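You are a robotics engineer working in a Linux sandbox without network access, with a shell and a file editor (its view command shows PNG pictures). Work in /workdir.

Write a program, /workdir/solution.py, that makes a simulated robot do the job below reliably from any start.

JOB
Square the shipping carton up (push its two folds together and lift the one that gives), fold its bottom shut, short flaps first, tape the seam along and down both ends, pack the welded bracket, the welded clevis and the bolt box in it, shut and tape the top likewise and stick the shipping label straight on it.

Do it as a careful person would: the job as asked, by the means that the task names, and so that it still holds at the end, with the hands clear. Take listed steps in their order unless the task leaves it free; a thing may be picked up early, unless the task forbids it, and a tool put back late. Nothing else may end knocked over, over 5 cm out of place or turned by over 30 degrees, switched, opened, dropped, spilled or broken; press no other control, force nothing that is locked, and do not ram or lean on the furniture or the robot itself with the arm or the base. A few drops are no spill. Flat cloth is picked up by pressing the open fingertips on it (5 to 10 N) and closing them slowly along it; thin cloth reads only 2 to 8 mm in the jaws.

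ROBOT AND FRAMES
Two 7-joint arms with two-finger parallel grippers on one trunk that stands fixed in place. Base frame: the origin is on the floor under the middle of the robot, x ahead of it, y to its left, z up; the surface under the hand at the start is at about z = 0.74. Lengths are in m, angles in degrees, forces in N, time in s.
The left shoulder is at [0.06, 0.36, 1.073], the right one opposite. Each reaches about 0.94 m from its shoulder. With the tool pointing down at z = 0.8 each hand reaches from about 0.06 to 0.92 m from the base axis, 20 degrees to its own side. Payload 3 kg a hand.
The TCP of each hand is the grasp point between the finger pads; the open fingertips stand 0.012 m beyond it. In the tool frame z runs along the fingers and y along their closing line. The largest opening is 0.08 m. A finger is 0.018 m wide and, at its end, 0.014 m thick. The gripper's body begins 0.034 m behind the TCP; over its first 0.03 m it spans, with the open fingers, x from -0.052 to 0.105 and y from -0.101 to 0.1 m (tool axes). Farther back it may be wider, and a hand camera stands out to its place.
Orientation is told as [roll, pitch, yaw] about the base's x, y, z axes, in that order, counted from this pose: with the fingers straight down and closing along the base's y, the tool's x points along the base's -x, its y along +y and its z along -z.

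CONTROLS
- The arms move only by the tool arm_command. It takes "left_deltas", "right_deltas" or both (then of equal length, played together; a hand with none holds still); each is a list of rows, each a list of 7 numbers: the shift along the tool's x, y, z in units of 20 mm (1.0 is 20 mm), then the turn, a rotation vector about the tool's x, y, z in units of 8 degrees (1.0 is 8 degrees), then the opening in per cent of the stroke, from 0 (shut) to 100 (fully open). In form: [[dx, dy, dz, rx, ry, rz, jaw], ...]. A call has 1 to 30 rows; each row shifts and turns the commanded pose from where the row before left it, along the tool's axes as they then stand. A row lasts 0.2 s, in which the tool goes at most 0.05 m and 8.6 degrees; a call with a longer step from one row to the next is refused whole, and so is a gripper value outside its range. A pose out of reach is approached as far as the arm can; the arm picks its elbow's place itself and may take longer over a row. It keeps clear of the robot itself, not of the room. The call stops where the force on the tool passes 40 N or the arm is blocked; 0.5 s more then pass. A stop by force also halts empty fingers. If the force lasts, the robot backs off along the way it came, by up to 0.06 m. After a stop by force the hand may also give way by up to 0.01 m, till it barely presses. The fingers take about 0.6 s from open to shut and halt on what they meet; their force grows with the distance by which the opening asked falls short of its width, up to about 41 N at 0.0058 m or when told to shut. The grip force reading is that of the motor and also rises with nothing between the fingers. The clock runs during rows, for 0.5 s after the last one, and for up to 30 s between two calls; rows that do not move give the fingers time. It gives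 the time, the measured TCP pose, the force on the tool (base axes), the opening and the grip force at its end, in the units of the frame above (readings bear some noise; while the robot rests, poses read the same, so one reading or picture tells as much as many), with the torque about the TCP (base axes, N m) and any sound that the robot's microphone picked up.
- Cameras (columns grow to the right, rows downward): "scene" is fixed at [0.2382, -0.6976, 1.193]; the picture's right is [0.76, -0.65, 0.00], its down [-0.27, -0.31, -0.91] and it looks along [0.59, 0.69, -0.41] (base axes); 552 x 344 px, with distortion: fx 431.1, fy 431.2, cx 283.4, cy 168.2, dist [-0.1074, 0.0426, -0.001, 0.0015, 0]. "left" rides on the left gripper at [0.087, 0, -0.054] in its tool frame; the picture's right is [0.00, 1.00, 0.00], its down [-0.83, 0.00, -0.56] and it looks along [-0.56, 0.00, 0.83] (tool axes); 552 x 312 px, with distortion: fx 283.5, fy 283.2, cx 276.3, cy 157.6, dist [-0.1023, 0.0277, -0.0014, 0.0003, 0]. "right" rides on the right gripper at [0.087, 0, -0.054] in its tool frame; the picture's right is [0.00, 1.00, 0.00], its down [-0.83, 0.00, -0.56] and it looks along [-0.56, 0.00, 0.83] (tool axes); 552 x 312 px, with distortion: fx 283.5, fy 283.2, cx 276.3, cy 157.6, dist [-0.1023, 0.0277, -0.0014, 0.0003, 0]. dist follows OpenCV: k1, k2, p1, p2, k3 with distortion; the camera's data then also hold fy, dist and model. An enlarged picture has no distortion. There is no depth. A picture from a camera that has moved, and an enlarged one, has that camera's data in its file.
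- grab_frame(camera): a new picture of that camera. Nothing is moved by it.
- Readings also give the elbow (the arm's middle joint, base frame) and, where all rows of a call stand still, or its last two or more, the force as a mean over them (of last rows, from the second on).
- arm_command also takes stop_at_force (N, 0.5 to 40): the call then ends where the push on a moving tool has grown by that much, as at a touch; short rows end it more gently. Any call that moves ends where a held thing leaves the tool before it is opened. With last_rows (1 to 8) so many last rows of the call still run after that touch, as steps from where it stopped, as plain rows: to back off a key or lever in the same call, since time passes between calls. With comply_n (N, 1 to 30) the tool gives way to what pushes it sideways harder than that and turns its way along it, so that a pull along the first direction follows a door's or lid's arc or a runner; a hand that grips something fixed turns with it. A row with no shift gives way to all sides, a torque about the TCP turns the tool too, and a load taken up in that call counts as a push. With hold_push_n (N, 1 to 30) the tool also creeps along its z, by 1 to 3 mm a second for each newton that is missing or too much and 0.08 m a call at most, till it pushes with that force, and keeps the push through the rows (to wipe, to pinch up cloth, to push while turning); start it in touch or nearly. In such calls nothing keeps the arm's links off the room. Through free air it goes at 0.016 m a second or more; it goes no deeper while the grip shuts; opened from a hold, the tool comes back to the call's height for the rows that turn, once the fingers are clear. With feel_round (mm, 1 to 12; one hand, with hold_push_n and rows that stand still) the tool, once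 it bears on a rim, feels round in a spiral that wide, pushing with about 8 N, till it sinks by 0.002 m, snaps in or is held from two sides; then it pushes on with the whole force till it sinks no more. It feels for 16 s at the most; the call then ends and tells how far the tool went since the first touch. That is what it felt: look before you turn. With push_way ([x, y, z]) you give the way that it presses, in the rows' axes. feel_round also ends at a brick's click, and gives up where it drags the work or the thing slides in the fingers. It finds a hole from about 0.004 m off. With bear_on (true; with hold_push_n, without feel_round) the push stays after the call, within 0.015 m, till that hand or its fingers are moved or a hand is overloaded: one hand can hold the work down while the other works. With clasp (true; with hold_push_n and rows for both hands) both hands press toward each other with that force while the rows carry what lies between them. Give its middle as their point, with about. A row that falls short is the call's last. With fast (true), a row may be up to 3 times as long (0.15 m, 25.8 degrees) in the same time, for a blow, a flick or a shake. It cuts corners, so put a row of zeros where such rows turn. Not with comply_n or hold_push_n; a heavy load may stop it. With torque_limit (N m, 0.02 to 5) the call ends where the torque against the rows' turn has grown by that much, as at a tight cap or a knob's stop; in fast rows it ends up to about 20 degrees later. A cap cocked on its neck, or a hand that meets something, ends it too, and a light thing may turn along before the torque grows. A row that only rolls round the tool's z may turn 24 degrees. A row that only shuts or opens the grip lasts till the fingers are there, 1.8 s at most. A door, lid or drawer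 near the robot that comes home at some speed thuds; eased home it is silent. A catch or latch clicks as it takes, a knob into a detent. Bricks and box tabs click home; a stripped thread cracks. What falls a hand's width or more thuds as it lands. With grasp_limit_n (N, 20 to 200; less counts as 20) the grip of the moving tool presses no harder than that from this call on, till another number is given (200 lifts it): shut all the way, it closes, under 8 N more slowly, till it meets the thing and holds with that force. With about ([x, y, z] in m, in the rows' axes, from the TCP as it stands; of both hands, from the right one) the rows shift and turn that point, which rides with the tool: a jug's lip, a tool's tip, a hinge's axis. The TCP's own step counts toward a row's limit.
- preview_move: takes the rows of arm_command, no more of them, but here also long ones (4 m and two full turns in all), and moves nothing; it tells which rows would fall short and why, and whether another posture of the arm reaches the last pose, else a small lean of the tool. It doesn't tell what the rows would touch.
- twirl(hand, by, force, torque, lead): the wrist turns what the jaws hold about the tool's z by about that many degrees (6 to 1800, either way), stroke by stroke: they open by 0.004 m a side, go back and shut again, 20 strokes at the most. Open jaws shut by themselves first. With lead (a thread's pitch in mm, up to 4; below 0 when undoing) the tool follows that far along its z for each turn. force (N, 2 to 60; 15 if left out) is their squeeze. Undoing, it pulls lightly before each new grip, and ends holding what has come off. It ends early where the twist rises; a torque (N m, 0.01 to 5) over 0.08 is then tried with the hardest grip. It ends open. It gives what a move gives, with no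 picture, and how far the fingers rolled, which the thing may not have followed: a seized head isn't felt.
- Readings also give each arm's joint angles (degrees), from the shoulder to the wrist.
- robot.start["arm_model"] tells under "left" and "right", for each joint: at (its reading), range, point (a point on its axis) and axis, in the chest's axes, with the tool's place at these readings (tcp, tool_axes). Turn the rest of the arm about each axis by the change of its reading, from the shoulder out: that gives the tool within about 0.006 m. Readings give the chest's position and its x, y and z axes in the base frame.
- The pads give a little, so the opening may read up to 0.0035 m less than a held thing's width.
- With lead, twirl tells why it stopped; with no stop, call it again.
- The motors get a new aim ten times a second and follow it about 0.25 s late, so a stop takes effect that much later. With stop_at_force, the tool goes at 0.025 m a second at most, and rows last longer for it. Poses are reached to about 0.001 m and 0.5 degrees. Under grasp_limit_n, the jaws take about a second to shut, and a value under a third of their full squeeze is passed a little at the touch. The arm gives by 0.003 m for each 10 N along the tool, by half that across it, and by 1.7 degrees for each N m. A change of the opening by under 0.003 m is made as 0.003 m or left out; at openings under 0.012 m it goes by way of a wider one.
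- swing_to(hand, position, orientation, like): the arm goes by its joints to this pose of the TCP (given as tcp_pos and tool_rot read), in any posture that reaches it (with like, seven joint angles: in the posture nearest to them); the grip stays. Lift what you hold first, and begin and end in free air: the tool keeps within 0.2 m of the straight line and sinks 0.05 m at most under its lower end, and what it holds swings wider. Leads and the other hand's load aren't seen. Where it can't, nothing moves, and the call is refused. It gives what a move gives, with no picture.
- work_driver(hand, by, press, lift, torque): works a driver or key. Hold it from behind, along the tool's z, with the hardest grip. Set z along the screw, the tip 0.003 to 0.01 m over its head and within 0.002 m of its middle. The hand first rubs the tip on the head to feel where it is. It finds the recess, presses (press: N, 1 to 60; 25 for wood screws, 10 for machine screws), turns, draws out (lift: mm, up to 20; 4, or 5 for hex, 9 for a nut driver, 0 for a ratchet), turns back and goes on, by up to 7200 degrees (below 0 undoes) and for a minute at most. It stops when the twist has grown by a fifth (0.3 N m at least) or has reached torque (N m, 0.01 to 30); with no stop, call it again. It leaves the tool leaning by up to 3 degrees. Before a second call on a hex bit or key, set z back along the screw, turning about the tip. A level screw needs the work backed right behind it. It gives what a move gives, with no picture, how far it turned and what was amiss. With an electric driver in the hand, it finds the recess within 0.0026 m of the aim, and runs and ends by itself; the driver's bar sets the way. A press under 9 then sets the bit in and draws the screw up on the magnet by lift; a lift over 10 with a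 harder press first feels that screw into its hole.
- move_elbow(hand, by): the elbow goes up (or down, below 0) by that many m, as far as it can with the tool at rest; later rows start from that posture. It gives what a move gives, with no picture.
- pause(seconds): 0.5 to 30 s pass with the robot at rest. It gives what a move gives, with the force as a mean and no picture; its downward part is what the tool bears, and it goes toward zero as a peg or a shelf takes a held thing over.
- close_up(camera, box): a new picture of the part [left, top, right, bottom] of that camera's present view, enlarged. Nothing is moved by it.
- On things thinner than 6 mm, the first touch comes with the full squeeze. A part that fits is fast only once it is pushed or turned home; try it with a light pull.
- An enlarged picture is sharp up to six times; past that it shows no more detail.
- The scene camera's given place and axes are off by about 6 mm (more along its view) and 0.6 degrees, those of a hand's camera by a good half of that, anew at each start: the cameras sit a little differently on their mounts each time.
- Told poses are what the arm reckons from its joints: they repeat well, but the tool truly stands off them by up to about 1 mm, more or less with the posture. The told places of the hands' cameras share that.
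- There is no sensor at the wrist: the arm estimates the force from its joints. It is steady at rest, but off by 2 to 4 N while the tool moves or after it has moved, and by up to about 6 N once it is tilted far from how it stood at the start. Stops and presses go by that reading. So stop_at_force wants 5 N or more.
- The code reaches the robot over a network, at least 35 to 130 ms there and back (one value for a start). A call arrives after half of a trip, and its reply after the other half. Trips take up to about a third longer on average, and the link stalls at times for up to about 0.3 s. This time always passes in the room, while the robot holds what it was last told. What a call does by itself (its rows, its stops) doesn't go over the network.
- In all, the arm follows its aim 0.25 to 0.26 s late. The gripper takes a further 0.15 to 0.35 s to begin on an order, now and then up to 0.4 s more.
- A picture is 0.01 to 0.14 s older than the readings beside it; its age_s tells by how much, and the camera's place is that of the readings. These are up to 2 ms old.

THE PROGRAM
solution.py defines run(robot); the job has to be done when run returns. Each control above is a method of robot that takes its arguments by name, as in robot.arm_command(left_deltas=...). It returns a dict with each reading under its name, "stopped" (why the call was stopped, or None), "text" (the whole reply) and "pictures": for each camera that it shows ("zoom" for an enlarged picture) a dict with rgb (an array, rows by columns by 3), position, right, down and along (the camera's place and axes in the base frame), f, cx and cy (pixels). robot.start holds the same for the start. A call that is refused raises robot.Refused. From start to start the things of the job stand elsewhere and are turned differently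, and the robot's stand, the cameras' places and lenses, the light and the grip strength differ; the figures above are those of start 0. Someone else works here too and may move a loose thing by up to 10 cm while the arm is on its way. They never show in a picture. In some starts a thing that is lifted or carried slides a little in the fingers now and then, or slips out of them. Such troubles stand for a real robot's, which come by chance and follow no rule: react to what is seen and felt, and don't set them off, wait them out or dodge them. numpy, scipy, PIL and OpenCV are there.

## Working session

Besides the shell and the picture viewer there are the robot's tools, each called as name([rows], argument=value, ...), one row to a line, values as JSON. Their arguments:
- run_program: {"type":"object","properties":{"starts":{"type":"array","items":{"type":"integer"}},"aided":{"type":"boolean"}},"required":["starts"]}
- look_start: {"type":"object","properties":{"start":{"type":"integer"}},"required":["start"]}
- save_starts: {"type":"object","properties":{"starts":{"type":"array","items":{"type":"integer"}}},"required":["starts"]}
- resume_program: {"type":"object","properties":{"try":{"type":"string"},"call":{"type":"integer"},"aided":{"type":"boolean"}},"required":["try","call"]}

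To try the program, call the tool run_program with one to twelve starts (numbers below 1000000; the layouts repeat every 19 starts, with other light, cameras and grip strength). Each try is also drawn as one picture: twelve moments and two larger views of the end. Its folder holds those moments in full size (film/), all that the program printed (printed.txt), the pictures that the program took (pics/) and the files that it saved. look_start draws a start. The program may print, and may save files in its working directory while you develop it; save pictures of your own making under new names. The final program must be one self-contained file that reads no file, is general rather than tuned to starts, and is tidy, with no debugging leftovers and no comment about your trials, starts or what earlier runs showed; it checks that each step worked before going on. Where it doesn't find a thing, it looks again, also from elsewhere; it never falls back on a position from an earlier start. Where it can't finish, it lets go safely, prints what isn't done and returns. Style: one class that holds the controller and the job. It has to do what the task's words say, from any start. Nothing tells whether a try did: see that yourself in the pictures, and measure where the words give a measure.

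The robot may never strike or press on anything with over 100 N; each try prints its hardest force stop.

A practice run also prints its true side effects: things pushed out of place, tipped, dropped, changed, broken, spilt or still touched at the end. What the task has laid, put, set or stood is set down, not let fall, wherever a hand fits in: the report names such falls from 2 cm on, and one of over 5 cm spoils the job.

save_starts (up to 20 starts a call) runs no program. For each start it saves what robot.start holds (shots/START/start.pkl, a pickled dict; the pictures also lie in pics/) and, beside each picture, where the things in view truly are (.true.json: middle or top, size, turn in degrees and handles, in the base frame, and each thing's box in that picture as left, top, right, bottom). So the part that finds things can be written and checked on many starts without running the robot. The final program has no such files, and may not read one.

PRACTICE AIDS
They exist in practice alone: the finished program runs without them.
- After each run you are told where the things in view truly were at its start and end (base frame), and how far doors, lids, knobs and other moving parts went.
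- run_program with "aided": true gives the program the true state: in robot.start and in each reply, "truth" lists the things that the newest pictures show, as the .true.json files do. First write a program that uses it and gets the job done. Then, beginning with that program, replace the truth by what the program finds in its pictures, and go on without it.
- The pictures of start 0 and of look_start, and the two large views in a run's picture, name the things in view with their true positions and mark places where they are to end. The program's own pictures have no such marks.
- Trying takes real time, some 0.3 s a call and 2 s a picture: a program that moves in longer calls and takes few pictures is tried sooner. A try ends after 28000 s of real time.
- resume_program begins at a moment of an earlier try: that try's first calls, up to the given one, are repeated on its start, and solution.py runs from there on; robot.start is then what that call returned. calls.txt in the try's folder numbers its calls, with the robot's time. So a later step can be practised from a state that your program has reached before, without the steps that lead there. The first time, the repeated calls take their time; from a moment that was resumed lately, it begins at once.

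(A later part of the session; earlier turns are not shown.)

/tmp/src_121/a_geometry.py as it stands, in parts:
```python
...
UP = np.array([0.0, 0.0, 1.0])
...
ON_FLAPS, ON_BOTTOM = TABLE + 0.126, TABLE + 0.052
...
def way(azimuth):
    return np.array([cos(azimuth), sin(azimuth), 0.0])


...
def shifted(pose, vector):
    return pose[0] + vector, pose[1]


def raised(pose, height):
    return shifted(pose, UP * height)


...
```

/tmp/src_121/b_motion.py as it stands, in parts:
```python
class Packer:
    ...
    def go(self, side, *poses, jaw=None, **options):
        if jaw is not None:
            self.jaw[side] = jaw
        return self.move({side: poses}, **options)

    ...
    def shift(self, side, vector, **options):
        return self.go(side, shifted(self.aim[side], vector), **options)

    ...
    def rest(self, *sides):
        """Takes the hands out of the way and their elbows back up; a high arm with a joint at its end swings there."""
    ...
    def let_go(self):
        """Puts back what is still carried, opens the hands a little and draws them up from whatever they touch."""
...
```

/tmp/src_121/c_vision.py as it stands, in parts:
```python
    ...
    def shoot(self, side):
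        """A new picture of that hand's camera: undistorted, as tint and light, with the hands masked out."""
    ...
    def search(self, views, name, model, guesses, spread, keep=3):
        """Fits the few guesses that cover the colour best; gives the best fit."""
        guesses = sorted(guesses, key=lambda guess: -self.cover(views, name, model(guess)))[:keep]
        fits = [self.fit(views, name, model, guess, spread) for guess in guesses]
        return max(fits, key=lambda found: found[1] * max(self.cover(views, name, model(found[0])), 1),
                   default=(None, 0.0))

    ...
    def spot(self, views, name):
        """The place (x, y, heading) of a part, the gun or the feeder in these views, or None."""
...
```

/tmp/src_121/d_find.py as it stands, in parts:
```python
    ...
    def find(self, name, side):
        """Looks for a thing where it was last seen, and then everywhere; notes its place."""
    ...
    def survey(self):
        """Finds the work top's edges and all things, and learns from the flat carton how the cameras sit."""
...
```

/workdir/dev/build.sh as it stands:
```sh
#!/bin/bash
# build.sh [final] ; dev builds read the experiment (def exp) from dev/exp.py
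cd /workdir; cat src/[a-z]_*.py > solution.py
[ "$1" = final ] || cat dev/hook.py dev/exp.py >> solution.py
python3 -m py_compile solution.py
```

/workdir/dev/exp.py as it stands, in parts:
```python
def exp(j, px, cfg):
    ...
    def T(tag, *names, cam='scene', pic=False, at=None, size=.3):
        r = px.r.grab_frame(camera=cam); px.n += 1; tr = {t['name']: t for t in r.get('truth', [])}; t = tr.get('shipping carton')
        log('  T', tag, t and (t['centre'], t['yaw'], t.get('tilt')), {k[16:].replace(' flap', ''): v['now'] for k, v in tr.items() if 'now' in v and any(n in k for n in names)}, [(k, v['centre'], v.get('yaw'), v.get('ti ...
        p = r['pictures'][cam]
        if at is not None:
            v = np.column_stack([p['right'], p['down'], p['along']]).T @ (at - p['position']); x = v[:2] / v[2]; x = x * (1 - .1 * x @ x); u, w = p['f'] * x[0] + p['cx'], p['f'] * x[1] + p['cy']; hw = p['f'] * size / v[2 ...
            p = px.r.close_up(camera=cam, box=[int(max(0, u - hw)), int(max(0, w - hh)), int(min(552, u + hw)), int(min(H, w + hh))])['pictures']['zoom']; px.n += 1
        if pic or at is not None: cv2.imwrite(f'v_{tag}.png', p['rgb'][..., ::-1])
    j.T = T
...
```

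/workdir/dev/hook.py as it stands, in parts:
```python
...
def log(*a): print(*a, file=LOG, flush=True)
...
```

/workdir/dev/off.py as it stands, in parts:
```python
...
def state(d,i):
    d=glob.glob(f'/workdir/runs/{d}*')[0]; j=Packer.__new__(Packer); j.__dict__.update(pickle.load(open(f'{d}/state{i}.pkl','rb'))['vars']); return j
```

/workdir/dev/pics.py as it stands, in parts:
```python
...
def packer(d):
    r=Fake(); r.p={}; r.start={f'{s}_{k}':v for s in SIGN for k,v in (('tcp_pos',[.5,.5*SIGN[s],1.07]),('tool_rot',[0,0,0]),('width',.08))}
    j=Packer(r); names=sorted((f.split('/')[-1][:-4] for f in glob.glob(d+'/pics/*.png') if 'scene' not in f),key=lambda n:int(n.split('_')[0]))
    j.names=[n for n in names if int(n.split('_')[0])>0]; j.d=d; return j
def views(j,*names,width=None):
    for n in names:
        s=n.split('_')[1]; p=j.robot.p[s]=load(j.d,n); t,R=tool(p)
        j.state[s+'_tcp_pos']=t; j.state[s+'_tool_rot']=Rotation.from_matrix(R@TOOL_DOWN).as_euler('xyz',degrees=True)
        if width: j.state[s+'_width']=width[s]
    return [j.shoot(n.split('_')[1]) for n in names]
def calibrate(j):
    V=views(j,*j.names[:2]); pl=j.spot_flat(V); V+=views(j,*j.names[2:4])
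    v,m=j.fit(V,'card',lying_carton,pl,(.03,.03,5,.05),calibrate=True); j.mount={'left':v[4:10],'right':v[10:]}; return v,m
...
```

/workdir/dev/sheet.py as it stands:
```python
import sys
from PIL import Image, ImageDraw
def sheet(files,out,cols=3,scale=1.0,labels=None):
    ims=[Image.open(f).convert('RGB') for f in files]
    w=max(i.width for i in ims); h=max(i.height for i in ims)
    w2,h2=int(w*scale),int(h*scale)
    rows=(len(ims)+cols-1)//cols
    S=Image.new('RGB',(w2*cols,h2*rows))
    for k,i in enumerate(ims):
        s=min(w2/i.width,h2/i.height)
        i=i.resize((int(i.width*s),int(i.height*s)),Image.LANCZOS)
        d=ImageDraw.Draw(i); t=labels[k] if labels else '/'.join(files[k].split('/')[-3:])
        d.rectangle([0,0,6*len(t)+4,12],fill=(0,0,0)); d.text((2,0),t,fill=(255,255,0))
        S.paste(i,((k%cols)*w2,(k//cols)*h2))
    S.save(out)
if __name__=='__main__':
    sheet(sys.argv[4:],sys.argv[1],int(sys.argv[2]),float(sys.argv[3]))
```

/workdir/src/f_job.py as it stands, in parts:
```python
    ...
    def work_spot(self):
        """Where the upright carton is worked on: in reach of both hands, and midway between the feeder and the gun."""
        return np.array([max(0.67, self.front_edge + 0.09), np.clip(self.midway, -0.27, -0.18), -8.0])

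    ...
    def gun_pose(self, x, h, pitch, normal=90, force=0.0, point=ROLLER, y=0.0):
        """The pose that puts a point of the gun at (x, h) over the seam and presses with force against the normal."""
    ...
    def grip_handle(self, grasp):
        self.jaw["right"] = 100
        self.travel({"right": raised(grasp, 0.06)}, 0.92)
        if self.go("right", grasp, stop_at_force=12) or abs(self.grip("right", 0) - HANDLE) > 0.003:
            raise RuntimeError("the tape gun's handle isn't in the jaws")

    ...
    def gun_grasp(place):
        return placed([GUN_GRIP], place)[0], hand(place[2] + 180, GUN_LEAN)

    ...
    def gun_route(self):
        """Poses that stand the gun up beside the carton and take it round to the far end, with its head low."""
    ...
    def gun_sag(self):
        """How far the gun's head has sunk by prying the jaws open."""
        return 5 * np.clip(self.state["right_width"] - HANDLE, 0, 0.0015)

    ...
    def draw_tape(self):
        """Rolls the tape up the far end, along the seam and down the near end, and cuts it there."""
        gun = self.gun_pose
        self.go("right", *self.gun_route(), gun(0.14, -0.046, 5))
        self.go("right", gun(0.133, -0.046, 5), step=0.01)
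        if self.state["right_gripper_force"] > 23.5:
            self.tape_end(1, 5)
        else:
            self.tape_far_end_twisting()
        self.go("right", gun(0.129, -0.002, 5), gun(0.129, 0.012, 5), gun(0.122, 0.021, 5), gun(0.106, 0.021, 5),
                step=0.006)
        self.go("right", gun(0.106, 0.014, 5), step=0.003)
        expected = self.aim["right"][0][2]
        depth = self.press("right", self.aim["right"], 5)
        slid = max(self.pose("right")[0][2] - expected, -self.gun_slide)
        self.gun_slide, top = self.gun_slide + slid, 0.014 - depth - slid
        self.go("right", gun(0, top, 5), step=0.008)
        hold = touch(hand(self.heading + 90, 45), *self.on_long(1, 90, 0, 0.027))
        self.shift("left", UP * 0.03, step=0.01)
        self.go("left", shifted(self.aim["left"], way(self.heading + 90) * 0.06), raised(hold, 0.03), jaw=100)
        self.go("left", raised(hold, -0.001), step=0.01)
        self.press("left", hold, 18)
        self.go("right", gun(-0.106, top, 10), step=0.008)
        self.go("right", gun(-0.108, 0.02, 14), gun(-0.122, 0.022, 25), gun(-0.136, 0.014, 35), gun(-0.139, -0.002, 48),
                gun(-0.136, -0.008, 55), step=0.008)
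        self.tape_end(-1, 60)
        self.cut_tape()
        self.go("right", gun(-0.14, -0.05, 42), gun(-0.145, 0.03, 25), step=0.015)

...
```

View /workdir/runs/124_start516/film.png

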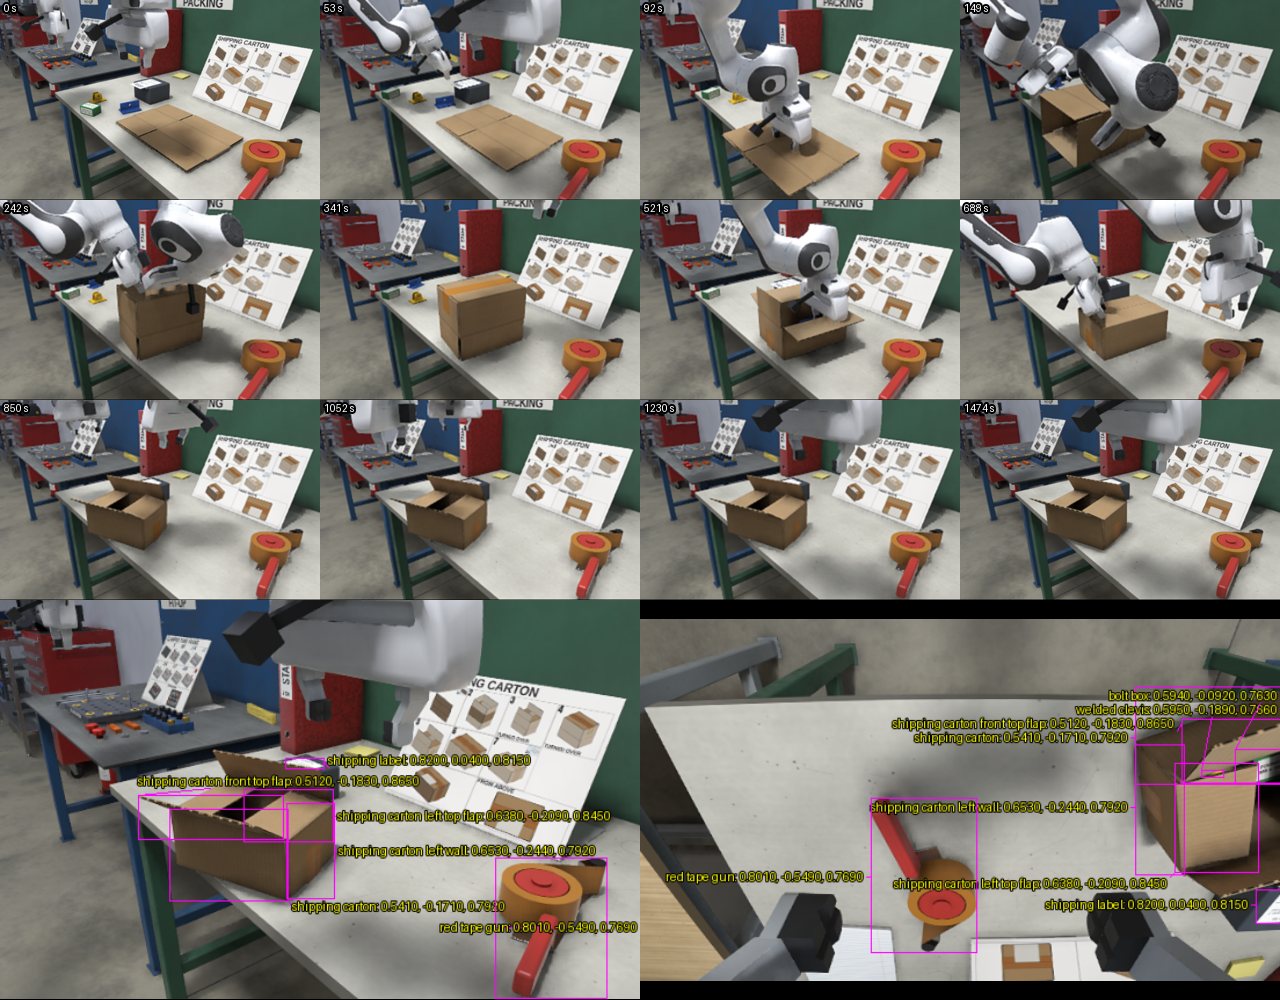

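View /workdir/runs/124_start518/film.png

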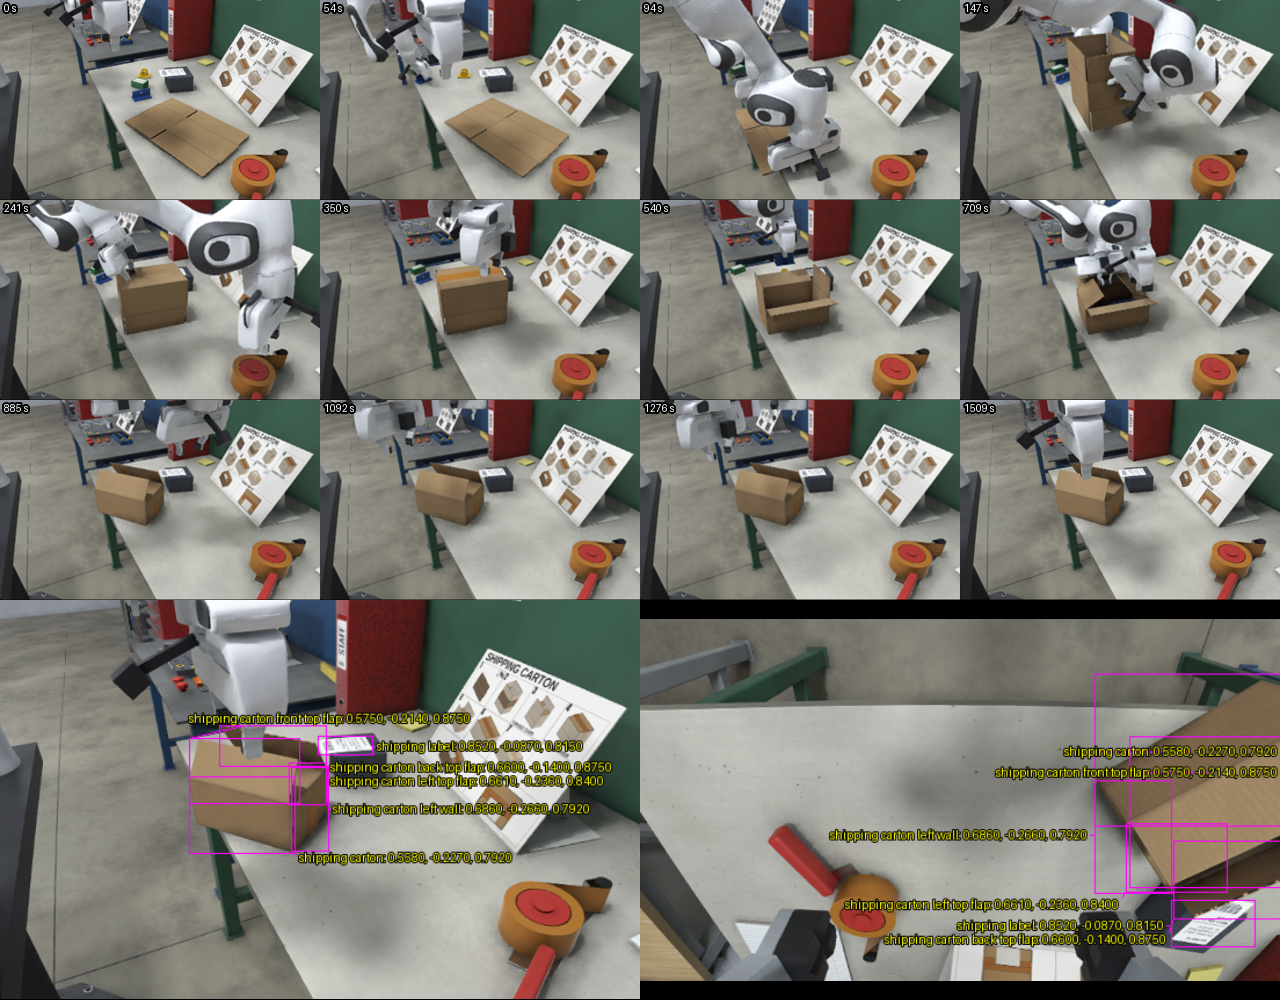

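```bash
cd /workdir; for s in 412 413 417 507 512 513 514 515 516 517 518 519; do echo "== $s" $(grep pause runs/124_start$s/calls.txt | awk '{printf "%s:%s ", $1,$2}'); done; for s in 516 518; do ls runs/124_start$s/pics/*.png | awk -F/ '{printf "%s ", substr($4,1,5)}'; echo; done
```

```text
== 412
== 413 15:29.0
== 417
== 507 263:537.5
== 512
== 513
== 514 192:378.1 268:509.6
== 515 67:130.9
== 516 410:879.3 423:904.8 436:930.7 447:948.6 472:996.1 485:1021.8 498:1047.5 509:1065.2 537:1116.1 550:1142.3 564:1169.3 575:1187.1 601:1235.7 614:1260.6 627:1286.3 638:1304.0 666:1354.3 679:1381.3 693:1408.1 704:1426.6 726:1461.4
== 517
== 518 208:417.1 233:461.3 442:920.6 455:946.4 468:972.0 479:989.7 504:1036.7 517:1062.0 530:1087.7 541:1106.3 567:1155.3 580:1181.2 593:1206.7 604:1224.8 632:1274.5 645:1300.5 658:1326.3 669:1344.9 697:1394.3 710:1421.4 723:1447.1 734:1465.1 754:1497.8
== 519
000_l 000_r 000_s 002_l 003_r 006_l 007_r 011_l 025_l 027_l 036_l 039_l 053_l 055_l 056_r 067_l 068_r 104_l 105_r 117_l 118_r 127_l 128_r 139_l 140_r 163_r 165_r 167_r 207_l 208_r 211_l 212_r 215_r 217_r 233_l 234_r 241_l 242_r 245_l 247_l 260_r 262_r 273_l 274_r 278_r 281_l 283_l 295_l 298_r 309_l 310_r 313_r 316_l 320_r 330_l 331_r 335_r 349_l 350_r 356_l 357_r 378_r 380_r 383_r 441_l 442_r 444_l 445_r 447_l 448_r 451_l 452_r 455_r 457_r 459_l 460_r 472_l 473_r 486_l 487_r 499_l 500_r 512_l 513_r 515_l 516_r 519_r 521_r 523_l 524_r 537_l 538_r 550_l 551_r 564_l 565_r 578_l 579_r 581_l 582_r 585_r 587_r 589_l 590_r 604_l 605_r 617_l 618_r 632_l 633_r 644_l 645_r 647_l 648_r 651_r 653_r 655_l 656_r 670_l 671_r 683_l 684_r 697_l 698_r 711_l 712_r 714_l 715_r 718_r 720_r 722_l 723_r 737_l 738_r 751_l 752_r 764_l 765_r 779_l 780_r 782_l 783_r 786_r 788_r 
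000_l 000_r 000_s 002_l 003_r 006_l 007_r 011_l 025_l 027_l 041_l 044_l 045_r 057_l 058_r 095_l 096_r 108_l 109_r 118_l 119_r 131_l 132_r 154_r 156_r 159_r 199_l 200_r 203_l 204_r 207_r 209_r 225_l 226_r 233_l 234_r 238_r 240_r 259_l 260_r 263_r 265_r 267_r 285_l 286_r 290_r 292_r 294_r 306_r 308_r 319_l 320_r 323_r 325_r 329_l 341_r 343_r 354_l 355_r 358_r 361_l 365_r 375_l 376_r 380_r 394_l 395_r 401_l 402_r 422_r 424_r 426_r 477_l 478_r 480_l 481_r 483_l 484_r 487_r 489_r 491_l 492_r 505_l 506_r 518_l 519_r 532_l 533_r 544_l 545_r 547_l 548_r 551_r 553_r 555_l 556_r 569_l 570_r 582_l 583_r 596_l 597_r 608_l 609_r 611_l 612_r 615_r 617_r 619_l 620_r 634_l 635_r 647_l 648_r 661_l 662_r 675_l 676_r 678_l 679_r 682_r 684_r 686_l 687_r 701_l 702_r 714_l 715_r 727_l 728_r 742_l 743_r 745_l 746_r 749_r 751_r 753_l 754_r 767_l 768_r 781_l 782_r 794_l 795_r 806_l 807_r 809_l 810_r 813_r 816_r 
```

```bash
cd /workdir; sed -n 305,392p runs/124_start516/calls.txt | awk '{printf "%s:%s:%s ", $1,$2,substr($4,1,3)}'; echo; echo; sed -n 345,425p runs/124_start518/calls.txt | awk '{printf "%s:%s:%s ", $1,$2,substr($4,1,3)}'; echo; echo;  sed -n 290,360p runs/124_start519/calls.txt | awk '{printf "%s:%s:%s ", $1,$2,substr($4,1,3)}'; a=runs/124_start516/pics; b=runs/124_start518/pics; python3 dev/sheet.py out/a.png 3 1 $a/378_right.png $a/380_right.png $a/383_right.png $a/441_left.png $a/442_right.png $a/357_right.png $b/422_right.png $b/424_right.png $b/426_right.png $b/477_left.png $b/478_right.png $b/402_right.png
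```

```text
305:633.7:arm 306:635.6:arm 307:636.7:arm 308:638.7:arm 309:638.8:gra 310:639.0:gra 311:642.3:arm 312:643.9:arm 313:646.3:arm 314:652.0:arm 315:653.4:arm 316:655.8:arm 317:662.4:arm 318:663.2:arm 319:664.4:arm 320:665.2:arm 321:666.8:arm 322:668.1:arm 323:673.3:arm 324:674.7:arm 325:675.7:arm 326:676.5:arm 327:677.3:arm 328:679.1:arm 329:681.7:arm 330:681.8:gra 331:684.3:arm 332:684.4:gra 333:687.7:arm 334:687.8:gra 335:692.1:arm 336:695.1:arm 337:696.5:arm 338:697.7:arm 339:703.1:arm 340:703.9:arm 341:707.3:arm 342:711.0:arm 343:714.6:arm 344:718.6:arm 345:722.7:arm 346:726.7:arm 347:730.9:arm 348:735.1:arm 349:739.3:arm 350:741.7:arm 351:742.9:arm 352:743.7:arm 353:744.5:arm 354:745.3:arm 355:748.7:arm 356:749.9:arm 357:752.5:arm 358:753.9:arm 359:754.7:arm 360:755.5:arm 361:756.3:arm 362:760.1:arm 363:766.3:arm 364:769.5:arm 365:771.9:arm 366:774.3:arm 367:777.5:arm 368:780.7:arm 369:783.9:arm 370:786.9:arm 371:790.1:arm 372:793.3:arm 373:795.9:arm 374:797.5:arm 375:798.7:arm 376:800.5:arm 377:801.5:arm 378:803.3:arm 379:805.1:arm 380:807.1:arm 381:809.9:arm 382:815.5:arm 383:817.3:arm 384:818.6:arm 385:820.5:arm 386:821.7:arm 387:822.7:arm 388:827.1:arm 389:827.2:gra 390:827.4:gra 391:830.6:arm 392:830.7:gra 

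345:715.0:gra 346:715.1:gra 347:719.2:arm 348:723.8:arm 349:725.6:arm 350:726.6:arm 351:728.6:arm 352:728.7:gra 353:728.8:gra 354:732.1:arm 355:733.7:arm 356:736.1:arm 357:741.7:arm 358:743.2:arm 359:745.6:arm 360:752.2:arm 361:753.0:arm 362:754.2:arm 363:755.8:arm 364:757.0:arm 365:762.3:arm 366:763.7:arm 367:764.7:arm 368:765.5:arm 369:766.2:arm 370:768.0:arm 371:770.6:arm 372:770.7:gra 373:772.9:arm 374:773.0:gra 375:776.4:arm 376:776.4:gra 377:780.9:arm 378:783.9:arm 379:785.7:arm 380:786.9:arm 381:793.4:arm 382:794.3:arm 383:795.1:arm 384:799.5:arm 385:802.1:arm 386:803.3:arm 387:804.1:arm 388:805.0:arm 389:805.8:arm 390:809.2:arm 391:810.4:arm 392:813.1:arm 393:814.5:arm 394:815.2:arm 395:816.0:arm 396:816.8:arm 397:820.6:arm 398:826.8:arm 399:830.0:arm 400:832.4:arm 401:834.8:arm 402:838.0:arm 403:841.1:arm 404:844.3:arm 405:847.3:arm 406:850.5:arm 407:853.7:arm 408:856.3:arm 409:857.9:arm 410:859.1:arm 411:860.9:arm 412:861.9:arm 413:863.6:arm 414:865.5:arm 415:867.5:arm 416:870.1:arm 417:875.7:arm 418:876.7:arm 419:878.0:arm 420:879.2:arm 421:880.4:arm 422:881.4:arm 423:885.3:arm 424:885.4:gra 425:885.5:gra 

290:611.0:arm 291:613.0:arm 292:613.1:gra 293:613.2:gra 294:616.6:arm 295:618.3:arm 296:620.7:arm 297:626.3:arm 298:627.6:arm 299:630.0:arm 300:636.7:arm 301:637.5:arm 302:638.7:arm 303:640.3:arm 304:641.6:arm 305:646.8:arm 306:648.1:arm 307:649.1:arm 308:650.3:arm 309:651.0:arm 310:653.0:arm 311:655.5:arm 312:655.6:gra 313:657.8:arm 314:657.8:gra 315:660.9:arm 316:661.1:gra 317:665.5:arm 318:669.2:arm 319:670.6:arm 320:672.3:arm 321:678.9:arm 322:679.6:arm 323:680.4:arm 324:683.8:arm 325:687.7:arm 326:691.9:arm 327:694.5:arm 328:695.6:arm 329:696.4:arm 330:697.2:arm 331:700.5:arm 332:701.7:arm 333:704.4:arm 334:705.8:arm 335:706.8:arm 336:707.7:arm 337:708.5:arm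 338:712.3:arm 339:718.5:arm 340:721.9:arm 341:725.0:arm 342:728.0:arm 343:730.8:arm 344:732.3:arm 345:734.9:arm 346:740.5:arm 347:741.5:arm 348:742.5:arm 349:743.7:arm 350:745.0:arm 351:746.0:arm 352:749.8:arm 353:749.8:gra 354:750.0:gra 355:752.2:arm 356:752.3:gra 357:752.4:gra 358:756.2:arm 359:759.7:arm 360:759.7:gra 
```

View /workdir/out/a.png

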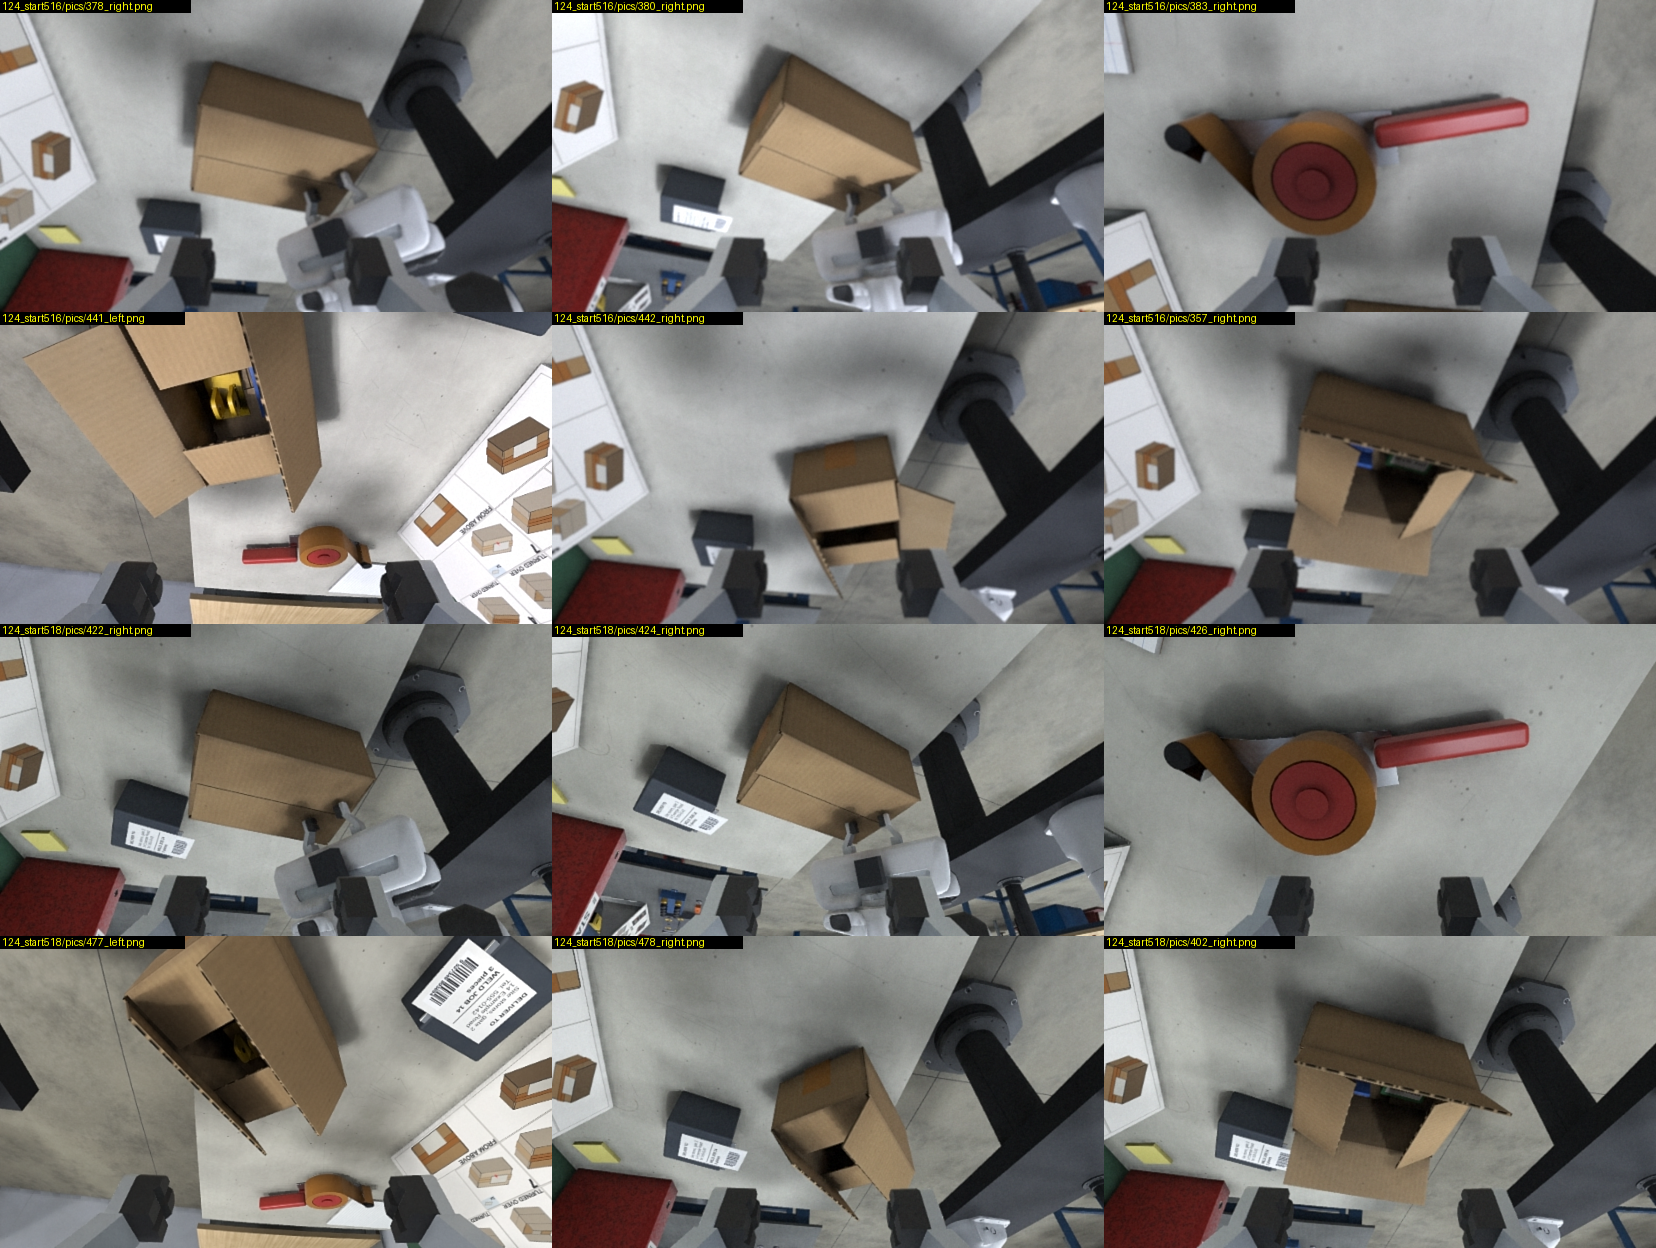

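```bash
cd /workdir/dev; python3 - <<'EOF'
from pics import *
for s,names in ((516,['003_right','167_right','208_right','383_right','441_left','788_right']),(518,['003_right','159_right','267_right','426_right','477_left','816_right'])):
    j=packer(f'/workdir/runs/124_start{s}'); print(s,calibrate(j)[1]); 
    for n in names:
        V=views(j,n); print(n, j.spot(V,'gun'))
    j.level=ON_BOTTOM
    for a,b,g in ((('378_right','380_right',(0.67,-0.25,-8)),('441_left','442_right',(0.61,-0.14,-68))) if s==516 else (('422_right','424_right',(0.67,-0.27,-8)),('477_left','478_right',(0.61,-0.17,-52)))):
        V=views(j,a,b); print(a,j.search(V,'card',j.standing_carton,[(*g,90,*st,*st) for st in ((90,90),(85,30))],(0.03, 0.03, 10, 4, 15, 15, 15, 15)))
EOF
cd ..; ls runs/124_start516/film runs/124_start518/film | tr '\n' ' '; cat runs/124_start516/pics/383_right.json | head -40 | tr -d '\n '
```

```text
516 0.9985549132947977
003_right [ 0.745 -0.555 10.281]
167_right [ 0.745 -0.556 10.058]
208_right None
383_right [ 0.749 -0.556  9.506]
441_left [ 0.801 -0.548 16.553]
788_right None
378_right (array([  0.671,  -0.255,  -8.297,  93.701,  90.   , 104.761,  94.421,  88.819]), np.float64(0.9047619047619048))
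441_left (array([  0.612,  -0.139, -68.548,  92.721,  88.853,  93.793,  90.046,  90.918]), np.float64(0.6996587030716723))
518 1.0
003_right [ 0.747 -0.702 32.483]
159_right [ 0.749 -0.703 32.102]
267_right None
426_right [ 0.753 -0.702 31.296]
477_left [ 0.832 -0.681 24.695]
816_right None
422_right (array([ 0.669, -0.269, -8.408, 93.235, 90.   , 93.322, 91.757, 88.177]), np.float64(0.945))
477_left (array([  0.617,  -0.177, -52.768,  92.955,  87.331,  32.965,  85.021,  32.372]), np.float64(0.9180790960451978))
runs/124_start516/film: 00_0s.png 01_53s.png 02_92s.png 03_149s.png 04_242s.png 05_341s.png 06_521s.png 07_688s.png 08_850s.png 09_1052s.png 10_1230s.png 11_1474s.png  runs/124_start518/film: 00_0s.png 01_54s.png 02_94s.png 03_147s.png 04_241s.png 05_350s.png 06_540s.png 07_709s.png 08_885s.png 09_1092s.png 10_1276s.png 11_1509s.png {"position":[0.7243,-0.6457,1.0133],"right":[-1.0,0.0059,-0.0015],"down":[0.005,0.9385,0.3452],"along":[0.0035,0.3452,-0.9386],"f":283.5,"cx":276.3,"cy":157.6,"fy":283.2,"dist":[-0.1023,0.0277,-0.0014,0.0003,0],"model":"radial","age_s":0.037}
```

```bash
cd /workdir; cat > out/code.py <<'EOF'
j.survey()
j.level=ON_BOTTOM; j.places['carton']=np.array([*j.work_spot(),90.0])
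def P(tag):
    v=j.shoot('right'); cv2.imwrite(f'v_{tag}.png', px.shots[-1][3]['rgb'][...,::-1]); log('PIC',tag,len(px.shots)-1,j.state['right_width'],j.state['right_gripper_force'])
j.rest('left')
for k,off in enumerate((0,0.012,0.03)):
    j.gun_home=None; pl=j.gun_home=j.find('gun','right')
    g=shifted(j.gun_grasp(pl),-way(pl[2])*off)
    j.grip_handle(g); j.carried,j.gun_slide=('right','gun',g),0.0
    P(f'{k}a')
    j.shift('right',UP*0.03,step=0.015); P(f'{k}b')
    j.go('right',*[raised(p,off*i/10) for i,p in enumerate(j.gun_route())], j.gun_pose(0.14,-0.046,5)); P(f'{k}c')
    j.go('right', j.gun_pose(0.14,0.02,5)); P(f'{k}d')
    j.let_go()
EOF
echo '{"code":"/workdir/out/code.py"}' > out/cfg.json; dev/build.sh
```

```text
(no output)
```

run_program(starts=[516,518,102], aided=true)

```text
start 516: the program ran to its end; ended at 152 s after 91 calls; force stops 0; side effects: none; picture: runs/125_start516/film.png
truly, at the start (base frame, m): shipping carton middle [0.73, -0.175, 0.742], turned -90.0 degrees; welded bracket middle [0.704, -0.008, 0.759], turned 169.0 degrees; shipping carton inside top [0.685, -0.175, 0.818], turned -90.0 degrees; welded clevis middle [0.646, 0.166, 0.759], turned 1.0 degrees; bolt box middle [0.571, 0.069, 0.756], turned -69.0 degrees; shipping label middle [0.82, 0.04, 0.815], turned -90.0 degrees; shipping carton back bottom flap middle [0.641, -0.325, 0.751], turned to 0.0 degrees (shut 90.0, open 0.0); shipping carton right bottom flap middle [0.645, -0.36, 0.744], turned to -0.0 degrees (shut 90.0, open 0.0); shipping carton front bottom flap middle [0.641, -0.175, 0.742], turned to 0.0 degrees (shut 90.0, open 0.0); shipping carton back wall middle [0.73, -0.325, 0.751], turned to 178.0 degrees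 (shut 90.0, open 0.0); shipping carton right wall middle [0.73, -0.36, 0.744], turned to 2.0 degrees (shut 90.0, open 0.0); shipping carton left bottom flap middle [0.645, -0.14, 0.748], turned to 0.0 degrees (shut 90.0, open 0.0); shipping carton left wall middle [0.73, -0.14, 0.748], turned to 2.0 degrees (shut 90.0, open 0.0); shipping carton back top flap middle [0.819, -0.325, 0.751], turned to 0.0 degrees (shut 90.0, open 0.0); shipping carton right top flap middle [0.815, -0.36, 0.744], turned to -0.0 degrees (shut 90.0, open 0.0); red tape gun middle [0.744, -0.556, 0.769], turned 10.0 degrees
truly, at the end (base frame, m): shipping carton middle [0.73, -0.175, 0.742], turned -90.0 degrees; welded bracket middle [0.704, -0.008, 0.759], turned 169.0 degrees; shipping carton inside top [0.685, -0.175, 0.818], turned -90.0 degrees; welded clevis middle [0.646, 0.166, 0.759], turned 1.0 degrees; bolt box middle [0.571, 0.069, 0.756], turned -69.0 degrees; shipping label middle [0.82, 0.04, 0.815], turned -90.0 degrees; shipping carton right bottom flap middle [0.645, -0.36, 0.744], turned to -0.0 degrees (shut 90.0, open 0.0); shipping carton back bottom flap middle [0.641, -0.325, 0.751], turned to 0.0 degrees (shut 90.0, open 0.0); shipping carton right wall middle [0.73, -0.36, 0.744], turned to 2.0 degrees (shut 90.0, open 0.0); red tape gun middle [0.781, -0.552, 0.769], turned 9.0 degrees; shipping carton back wall middle [0.73, -0.325, 0.751], turned to 178.0 degrees (shut 90.0, open 0.0)
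truly, parts that move: shipping carton back bottom flap turns from 90 (shut) to 0 (open) degrees: 0 at the start, 0 to 0 on the way, 0 at the end; shipping carton right bottom flap turns from 90 (shut) to 0 (open) degrees: -0 at the start, -0 to -0 on the way, -0 at the end; shipping carton front bottom flap turns from 90 (shut) to 0 (open) degrees: 0 at the start, 0 to 0 on the way, 0 at the end; shipping carton back wall turns from 90 (shut) to 0 (open) degrees: 178 at the start, 178 to 178 on the way, 178 at the end; shipping carton right wall turns from 90 (shut) to 0 (open) degrees: 2 at the start, 2 to 2 on the way, 2 at the end; shipping carton left bottom flap turns from 90 (shut) to 0 (open) degrees: 0 at the start, 0 to 0 on the way, 0 at the end; shipping carton left wall turns from 90 (shut) to 0 (open) degrees: 2 at the start, 2 to 2 on the way, 2 at the end; shipping carton back top flap turns from 90 (shut) to 0 (open) degrees: 0 at the start, 0 to 0.2 on the way, 0.2 at the end

start 518: the program ran to its end; ended at 125 s after 74 calls; force stops 0; side effects: none; picture: runs/125_start518/film.png
truly, at the start (base frame, m): shipping carton middle [0.713, -0.323, 0.742], turned -73.0 degrees; welded bracket middle [0.687, -0.113, 0.759], turned -3.0 degrees; shipping carton inside top [0.67, -0.336, 0.818], turned -73.0 degrees; welded clevis middle [0.78, 0.083, 0.759], turned 149.0 degrees; bolt box middle [0.718, -0.015, 0.756], turned 123.0 degrees; shipping label middle [0.852, -0.087, 0.815], turned -106.0 degrees; shipping carton left bottom flap middle [0.621, -0.314, 0.748], turned to 0.0 degrees (shut 90.0, open 0.0); shipping carton front bottom flap middle [0.628, -0.349, 0.742], turned to 0.0 degrees (shut 90.0,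 open 0.0); shipping carton back bottom flap middle [0.671, -0.493, 0.751], turned to 0.0 degrees (shut 90.0, open 0.0); shipping carton left wall middle [0.702, -0.29, 0.748], turned to 2.0 degrees (shut 90.0, open 0.0); shipping carton right bottom flap middle [0.685, -0.525, 0.744], turned to -0.0 degrees (shut 90.0, open 0.0); shipping carton back wall middle [0.756, -0.467, 0.751], turned to 178.0 degrees (shut 90.0, open 0.0); shipping carton right wall middle [0.767, -0.5, 0.744], turned to 2.0 degrees (shut 90.0, open 0.0); shipping carton left top flap middle [0.783, -0.265, 0.748], turned to 0.0 degrees (shut 90.0, open 0.0); shipping carton front top flap middle [0.797, -0.297, 0.742], turned to 0.0 degrees (shut 90.0, open 0.0)
truly, at the end (base frame, m): shipping carton middle [0.713, -0.323, 0.742], turned -73.0 degrees; welded bracket middle [0.687, -0.113, 0.759], turned -3.0 degrees; shipping carton inside top [0.67, -0.336, 0.818], turned -73.0 degrees; welded clevis middle [0.78, 0.083, 0.759], turned 149.0 degrees; bolt box middle [0.718, -0.015, 0.756], turned 123.0 degrees; shipping label middle [0.852, -0.087, 0.815], turned -106.0 degrees; red tape gun middle [0.746, -0.694, 0.769], turned 22.0 degrees; shipping carton right bottom flap middle [0.685, -0.525, 0.744], turned to -0.0 degrees (shut 90.0, open 0.0); shipping carton back bottom flap middle [0.671, -0.493, 0.751], turned to 0.0 degrees (shut 90.0, open 0.0); shipping carton right wall middle [0.767, -0.5, 0.744], turned to 2.0 degrees (shut 90.0, open 0.0); shipping carton back wall middle [0.756, -0.467, 0.751], turned to 178.0 degrees (shut 90.0, open 0.0); shipping carton right top flap middle [0.848, -0.475, 0.744], turned to -0.0 degrees (shut 90.0, open 0.0); shipping carton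 back top flap middle [0.841, -0.441, 0.751], turned to 0.0 degrees (shut 90.0, open 0.0); shipping carton front bottom flap middle [0.628, -0.349, 0.742], turned to 0.0 degrees (shut 90.0, open 0.0); shipping carton left bottom flap middle [0.621, -0.314, 0.748], turned to 0.0 degrees (shut 90.0, open 0.0); shipping carton left wall middle [0.702, -0.29, 0.748], turned to 2.0 degrees (shut 90.0, open 0.0)
truly, parts that move: shipping carton left bottom flap turns from 90 (shut) to 0 (open) degrees: 0 at the start, 0 to 0 on the way, 0 at the end; shipping carton front bottom flap turns from 90 (shut) to 0 (open) degrees: 0 at the start, 0 to 0 on the way, 0 at the end; shipping carton back bottom flap turns from 90 (shut) to 0 (open) degrees: 0 at the start, 0 to 0 on the way, 0 at the end; shipping carton left wall turns from 90 (shut) to 0 (open) degrees: 2 at the start, 2 to 2 on the way, 2 at the end; shipping carton right bottom flap turns from 90 (shut) to 0 (open) degrees: -0 at the start, -0 to -0 on the way, -0 at the end; shipping carton back wall turns from 90 (shut) to 0 (open) degrees: 178 at the start, 178 to 178 on the way, 178 at the end; shipping carton right wall turns from 90 (shut) to 0 (open) degrees: 2 at the start, 2 to 2 on the way, 2 at the end; shipping carton left top flap turns from 90 (shut) to 0 (open) degrees: 0 at the start, 0 to 0 on the way, 0 at the end
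RuntimeError: stopped in row 5 (right hand): the held thing left the tool; the commanded pose is now

start 102: the program ran to its end; ended at 150 s after 91 calls; force stops 0; side effects: none; picture: runs/125_start102/film.png
truly, at the start (base frame, m): shipping carton middle [0.695, -0.197, 0.742], turned -79.0 degrees; welded bracket middle [0.691, 0.17, 0.759], turned 160.0 degrees; shipping carton inside top [0.652, -0.205, 0.818], turned -79.0 degrees; welded clevis middle [0.806, 0.173, 0.759], turned -112.0 degrees; bolt box middle [0.676, 0.048, 0.756], turned 170.0 degrees; shipping label middle [0.764, 0.011, 0.815], turned -89.0 degrees; shipping carton back bottom flap middle [0.637, -0.361, 0.751], turned to 0.0 degrees (shut 90.0, open 0.0); shipping carton front bottom flap middle [0.608, -0.214, 0.742], turned to 0.0 degrees (shut 90.0, open 0.0); shipping carton left bottom flap middle [0.605, -0.178, 0.748], turned to 0.0 degrees (shut 90.0, open 0.0); shipping carton right bottom flap middle [0.647, -0.394, 0.744], turned to -0.0 degrees (shut 90.0, open 0.0); label feeder middle [0.79, 0.012, 0.777], turned -89.0 degrees; shipping carton back wall middle [0.724, -0.344, 0.751], turned to 178.0 degrees (shut 90.0, open 0.0); shipping carton left wall middle [0.689, -0.162, 0.748], turned to 2.0 degrees (shut 90.0, open 0.0)
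truly, at the end (base frame, m): shipping carton middle [0.695, -0.197, 0.742], turned -79.0 degrees; welded bracket middle [0.691, 0.17, 0.759], turned 160.0 degrees; shipping carton inside top [0.652, -0.205, 0.819], turned -79.0 degrees; welded clevis middle [0.806, 0.173, 0.759], turned -112.0 degrees; bolt box middle [0.676, 0.048, 0.756], turned 170.0 degrees; shipping label middle [0.764, 0.011, 0.815], turned -89.0 degrees; shipping carton right bottom flap middle [0.647, -0.394, 0.744], turned to -0.0 degrees (shut 90.0, open 0.0); shipping carton back bottom flap middle [0.637, -0.361, 0.751], turned to 0.0 degrees (shut 90.0, open 0.0); red tape gun middle [0.758, -0.522, 0.769], turned 14.0 degrees; shipping carton back wall middle [0.724, -0.344, 0.751], turned to 178.0 degrees (shut 90.0, open 0.0); shipping carton front bottom flap middle [0.608, -0.214, 0.742], turned to 0.0 degrees (shut 90.0, open 0.0)
truly, parts that move: shipping carton back bottom flap turns from 90 (shut) to 0 (open) degrees: 0 at the start, 0 to 0 on the way, 0 at the end; shipping carton front bottom flap turns from 90 (shut) to 0 (open) degrees: 0 at the start, 0 to 0 on the way, 0 at the end; shipping carton left bottom flap turns from 90 (shut) to 0 (open) degrees: 0 at the start, 0 to 0 on the way, 0 at the end; shipping carton right bottom flap turns from 90 (shut) to 0 (open) degrees: -0 at the start, -0 to -0 on the way, -0 at the end; shipping carton back wall turns from 90 (shut) to 0 (open) degrees: 178 at the start, 178 to 178 on the way, 178 at the end; shipping carton left wall turns from 90 (shut) to 0 (open) degrees: 2 at the start, 2 to 2 on the way, 2 at the end; shipping carton back top flap turns from 90 (shut) to 0 (open) degrees: 0 at the start, 0 to 0.6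 on the way, 0.6 at the end; shipping carton front top flap turns from 90 (shut) to 0 (open) degrees: 0 at the start, 0 to 0 on the way, 0 at the end
```

```bash
cd /workdir; python3 dev/sheet.py out/a.png 4 0.7 runs/125_start516/v_*.png; python3 dev/sheet.py out/b.png 4 0.7 runs/125_start102/v_*.png; cat out/code.py; cat out/cfg.json
```

```text
j.survey()
j.level=ON_BOTTOM; j.places['carton']=np.array([*j.work_spot(),90.0])
def P(tag):
    v=j.shoot('right'); cv2.imwrite(f'v_{tag}.png', px.shots[-1][3]['rgb'][...,::-1]); log('PIC',tag,len(px.shots)-1,j.state['right_width'],j.state['right_gripper_force'])
j.rest('left')
for k,off in enumerate((0,0.012,0.03)):
    j.gun_home=None; pl=j.gun_home=j.find('gun','right')
    g=shifted(j.gun_grasp(pl),-way(pl[2])*off)
    j.grip_handle(g); j.carried,j.gun_slide=('right','gun',g),0.0
    P(f'{k}a')
    j.shift('right',UP*0.03,step=0.015); P(f'{k}b')
    j.go('right',*[raised(p,off*i/10) for i,p in enumerate(j.gun_route())], j.gun_pose(0.14,-0.046,5)); P(f'{k}c')
    j.go('right', j.gun_pose(0.14,0.02,5)); P(f'{k}d')
    j.let_go()
{"code":"/workdir/out/code.py"}
```

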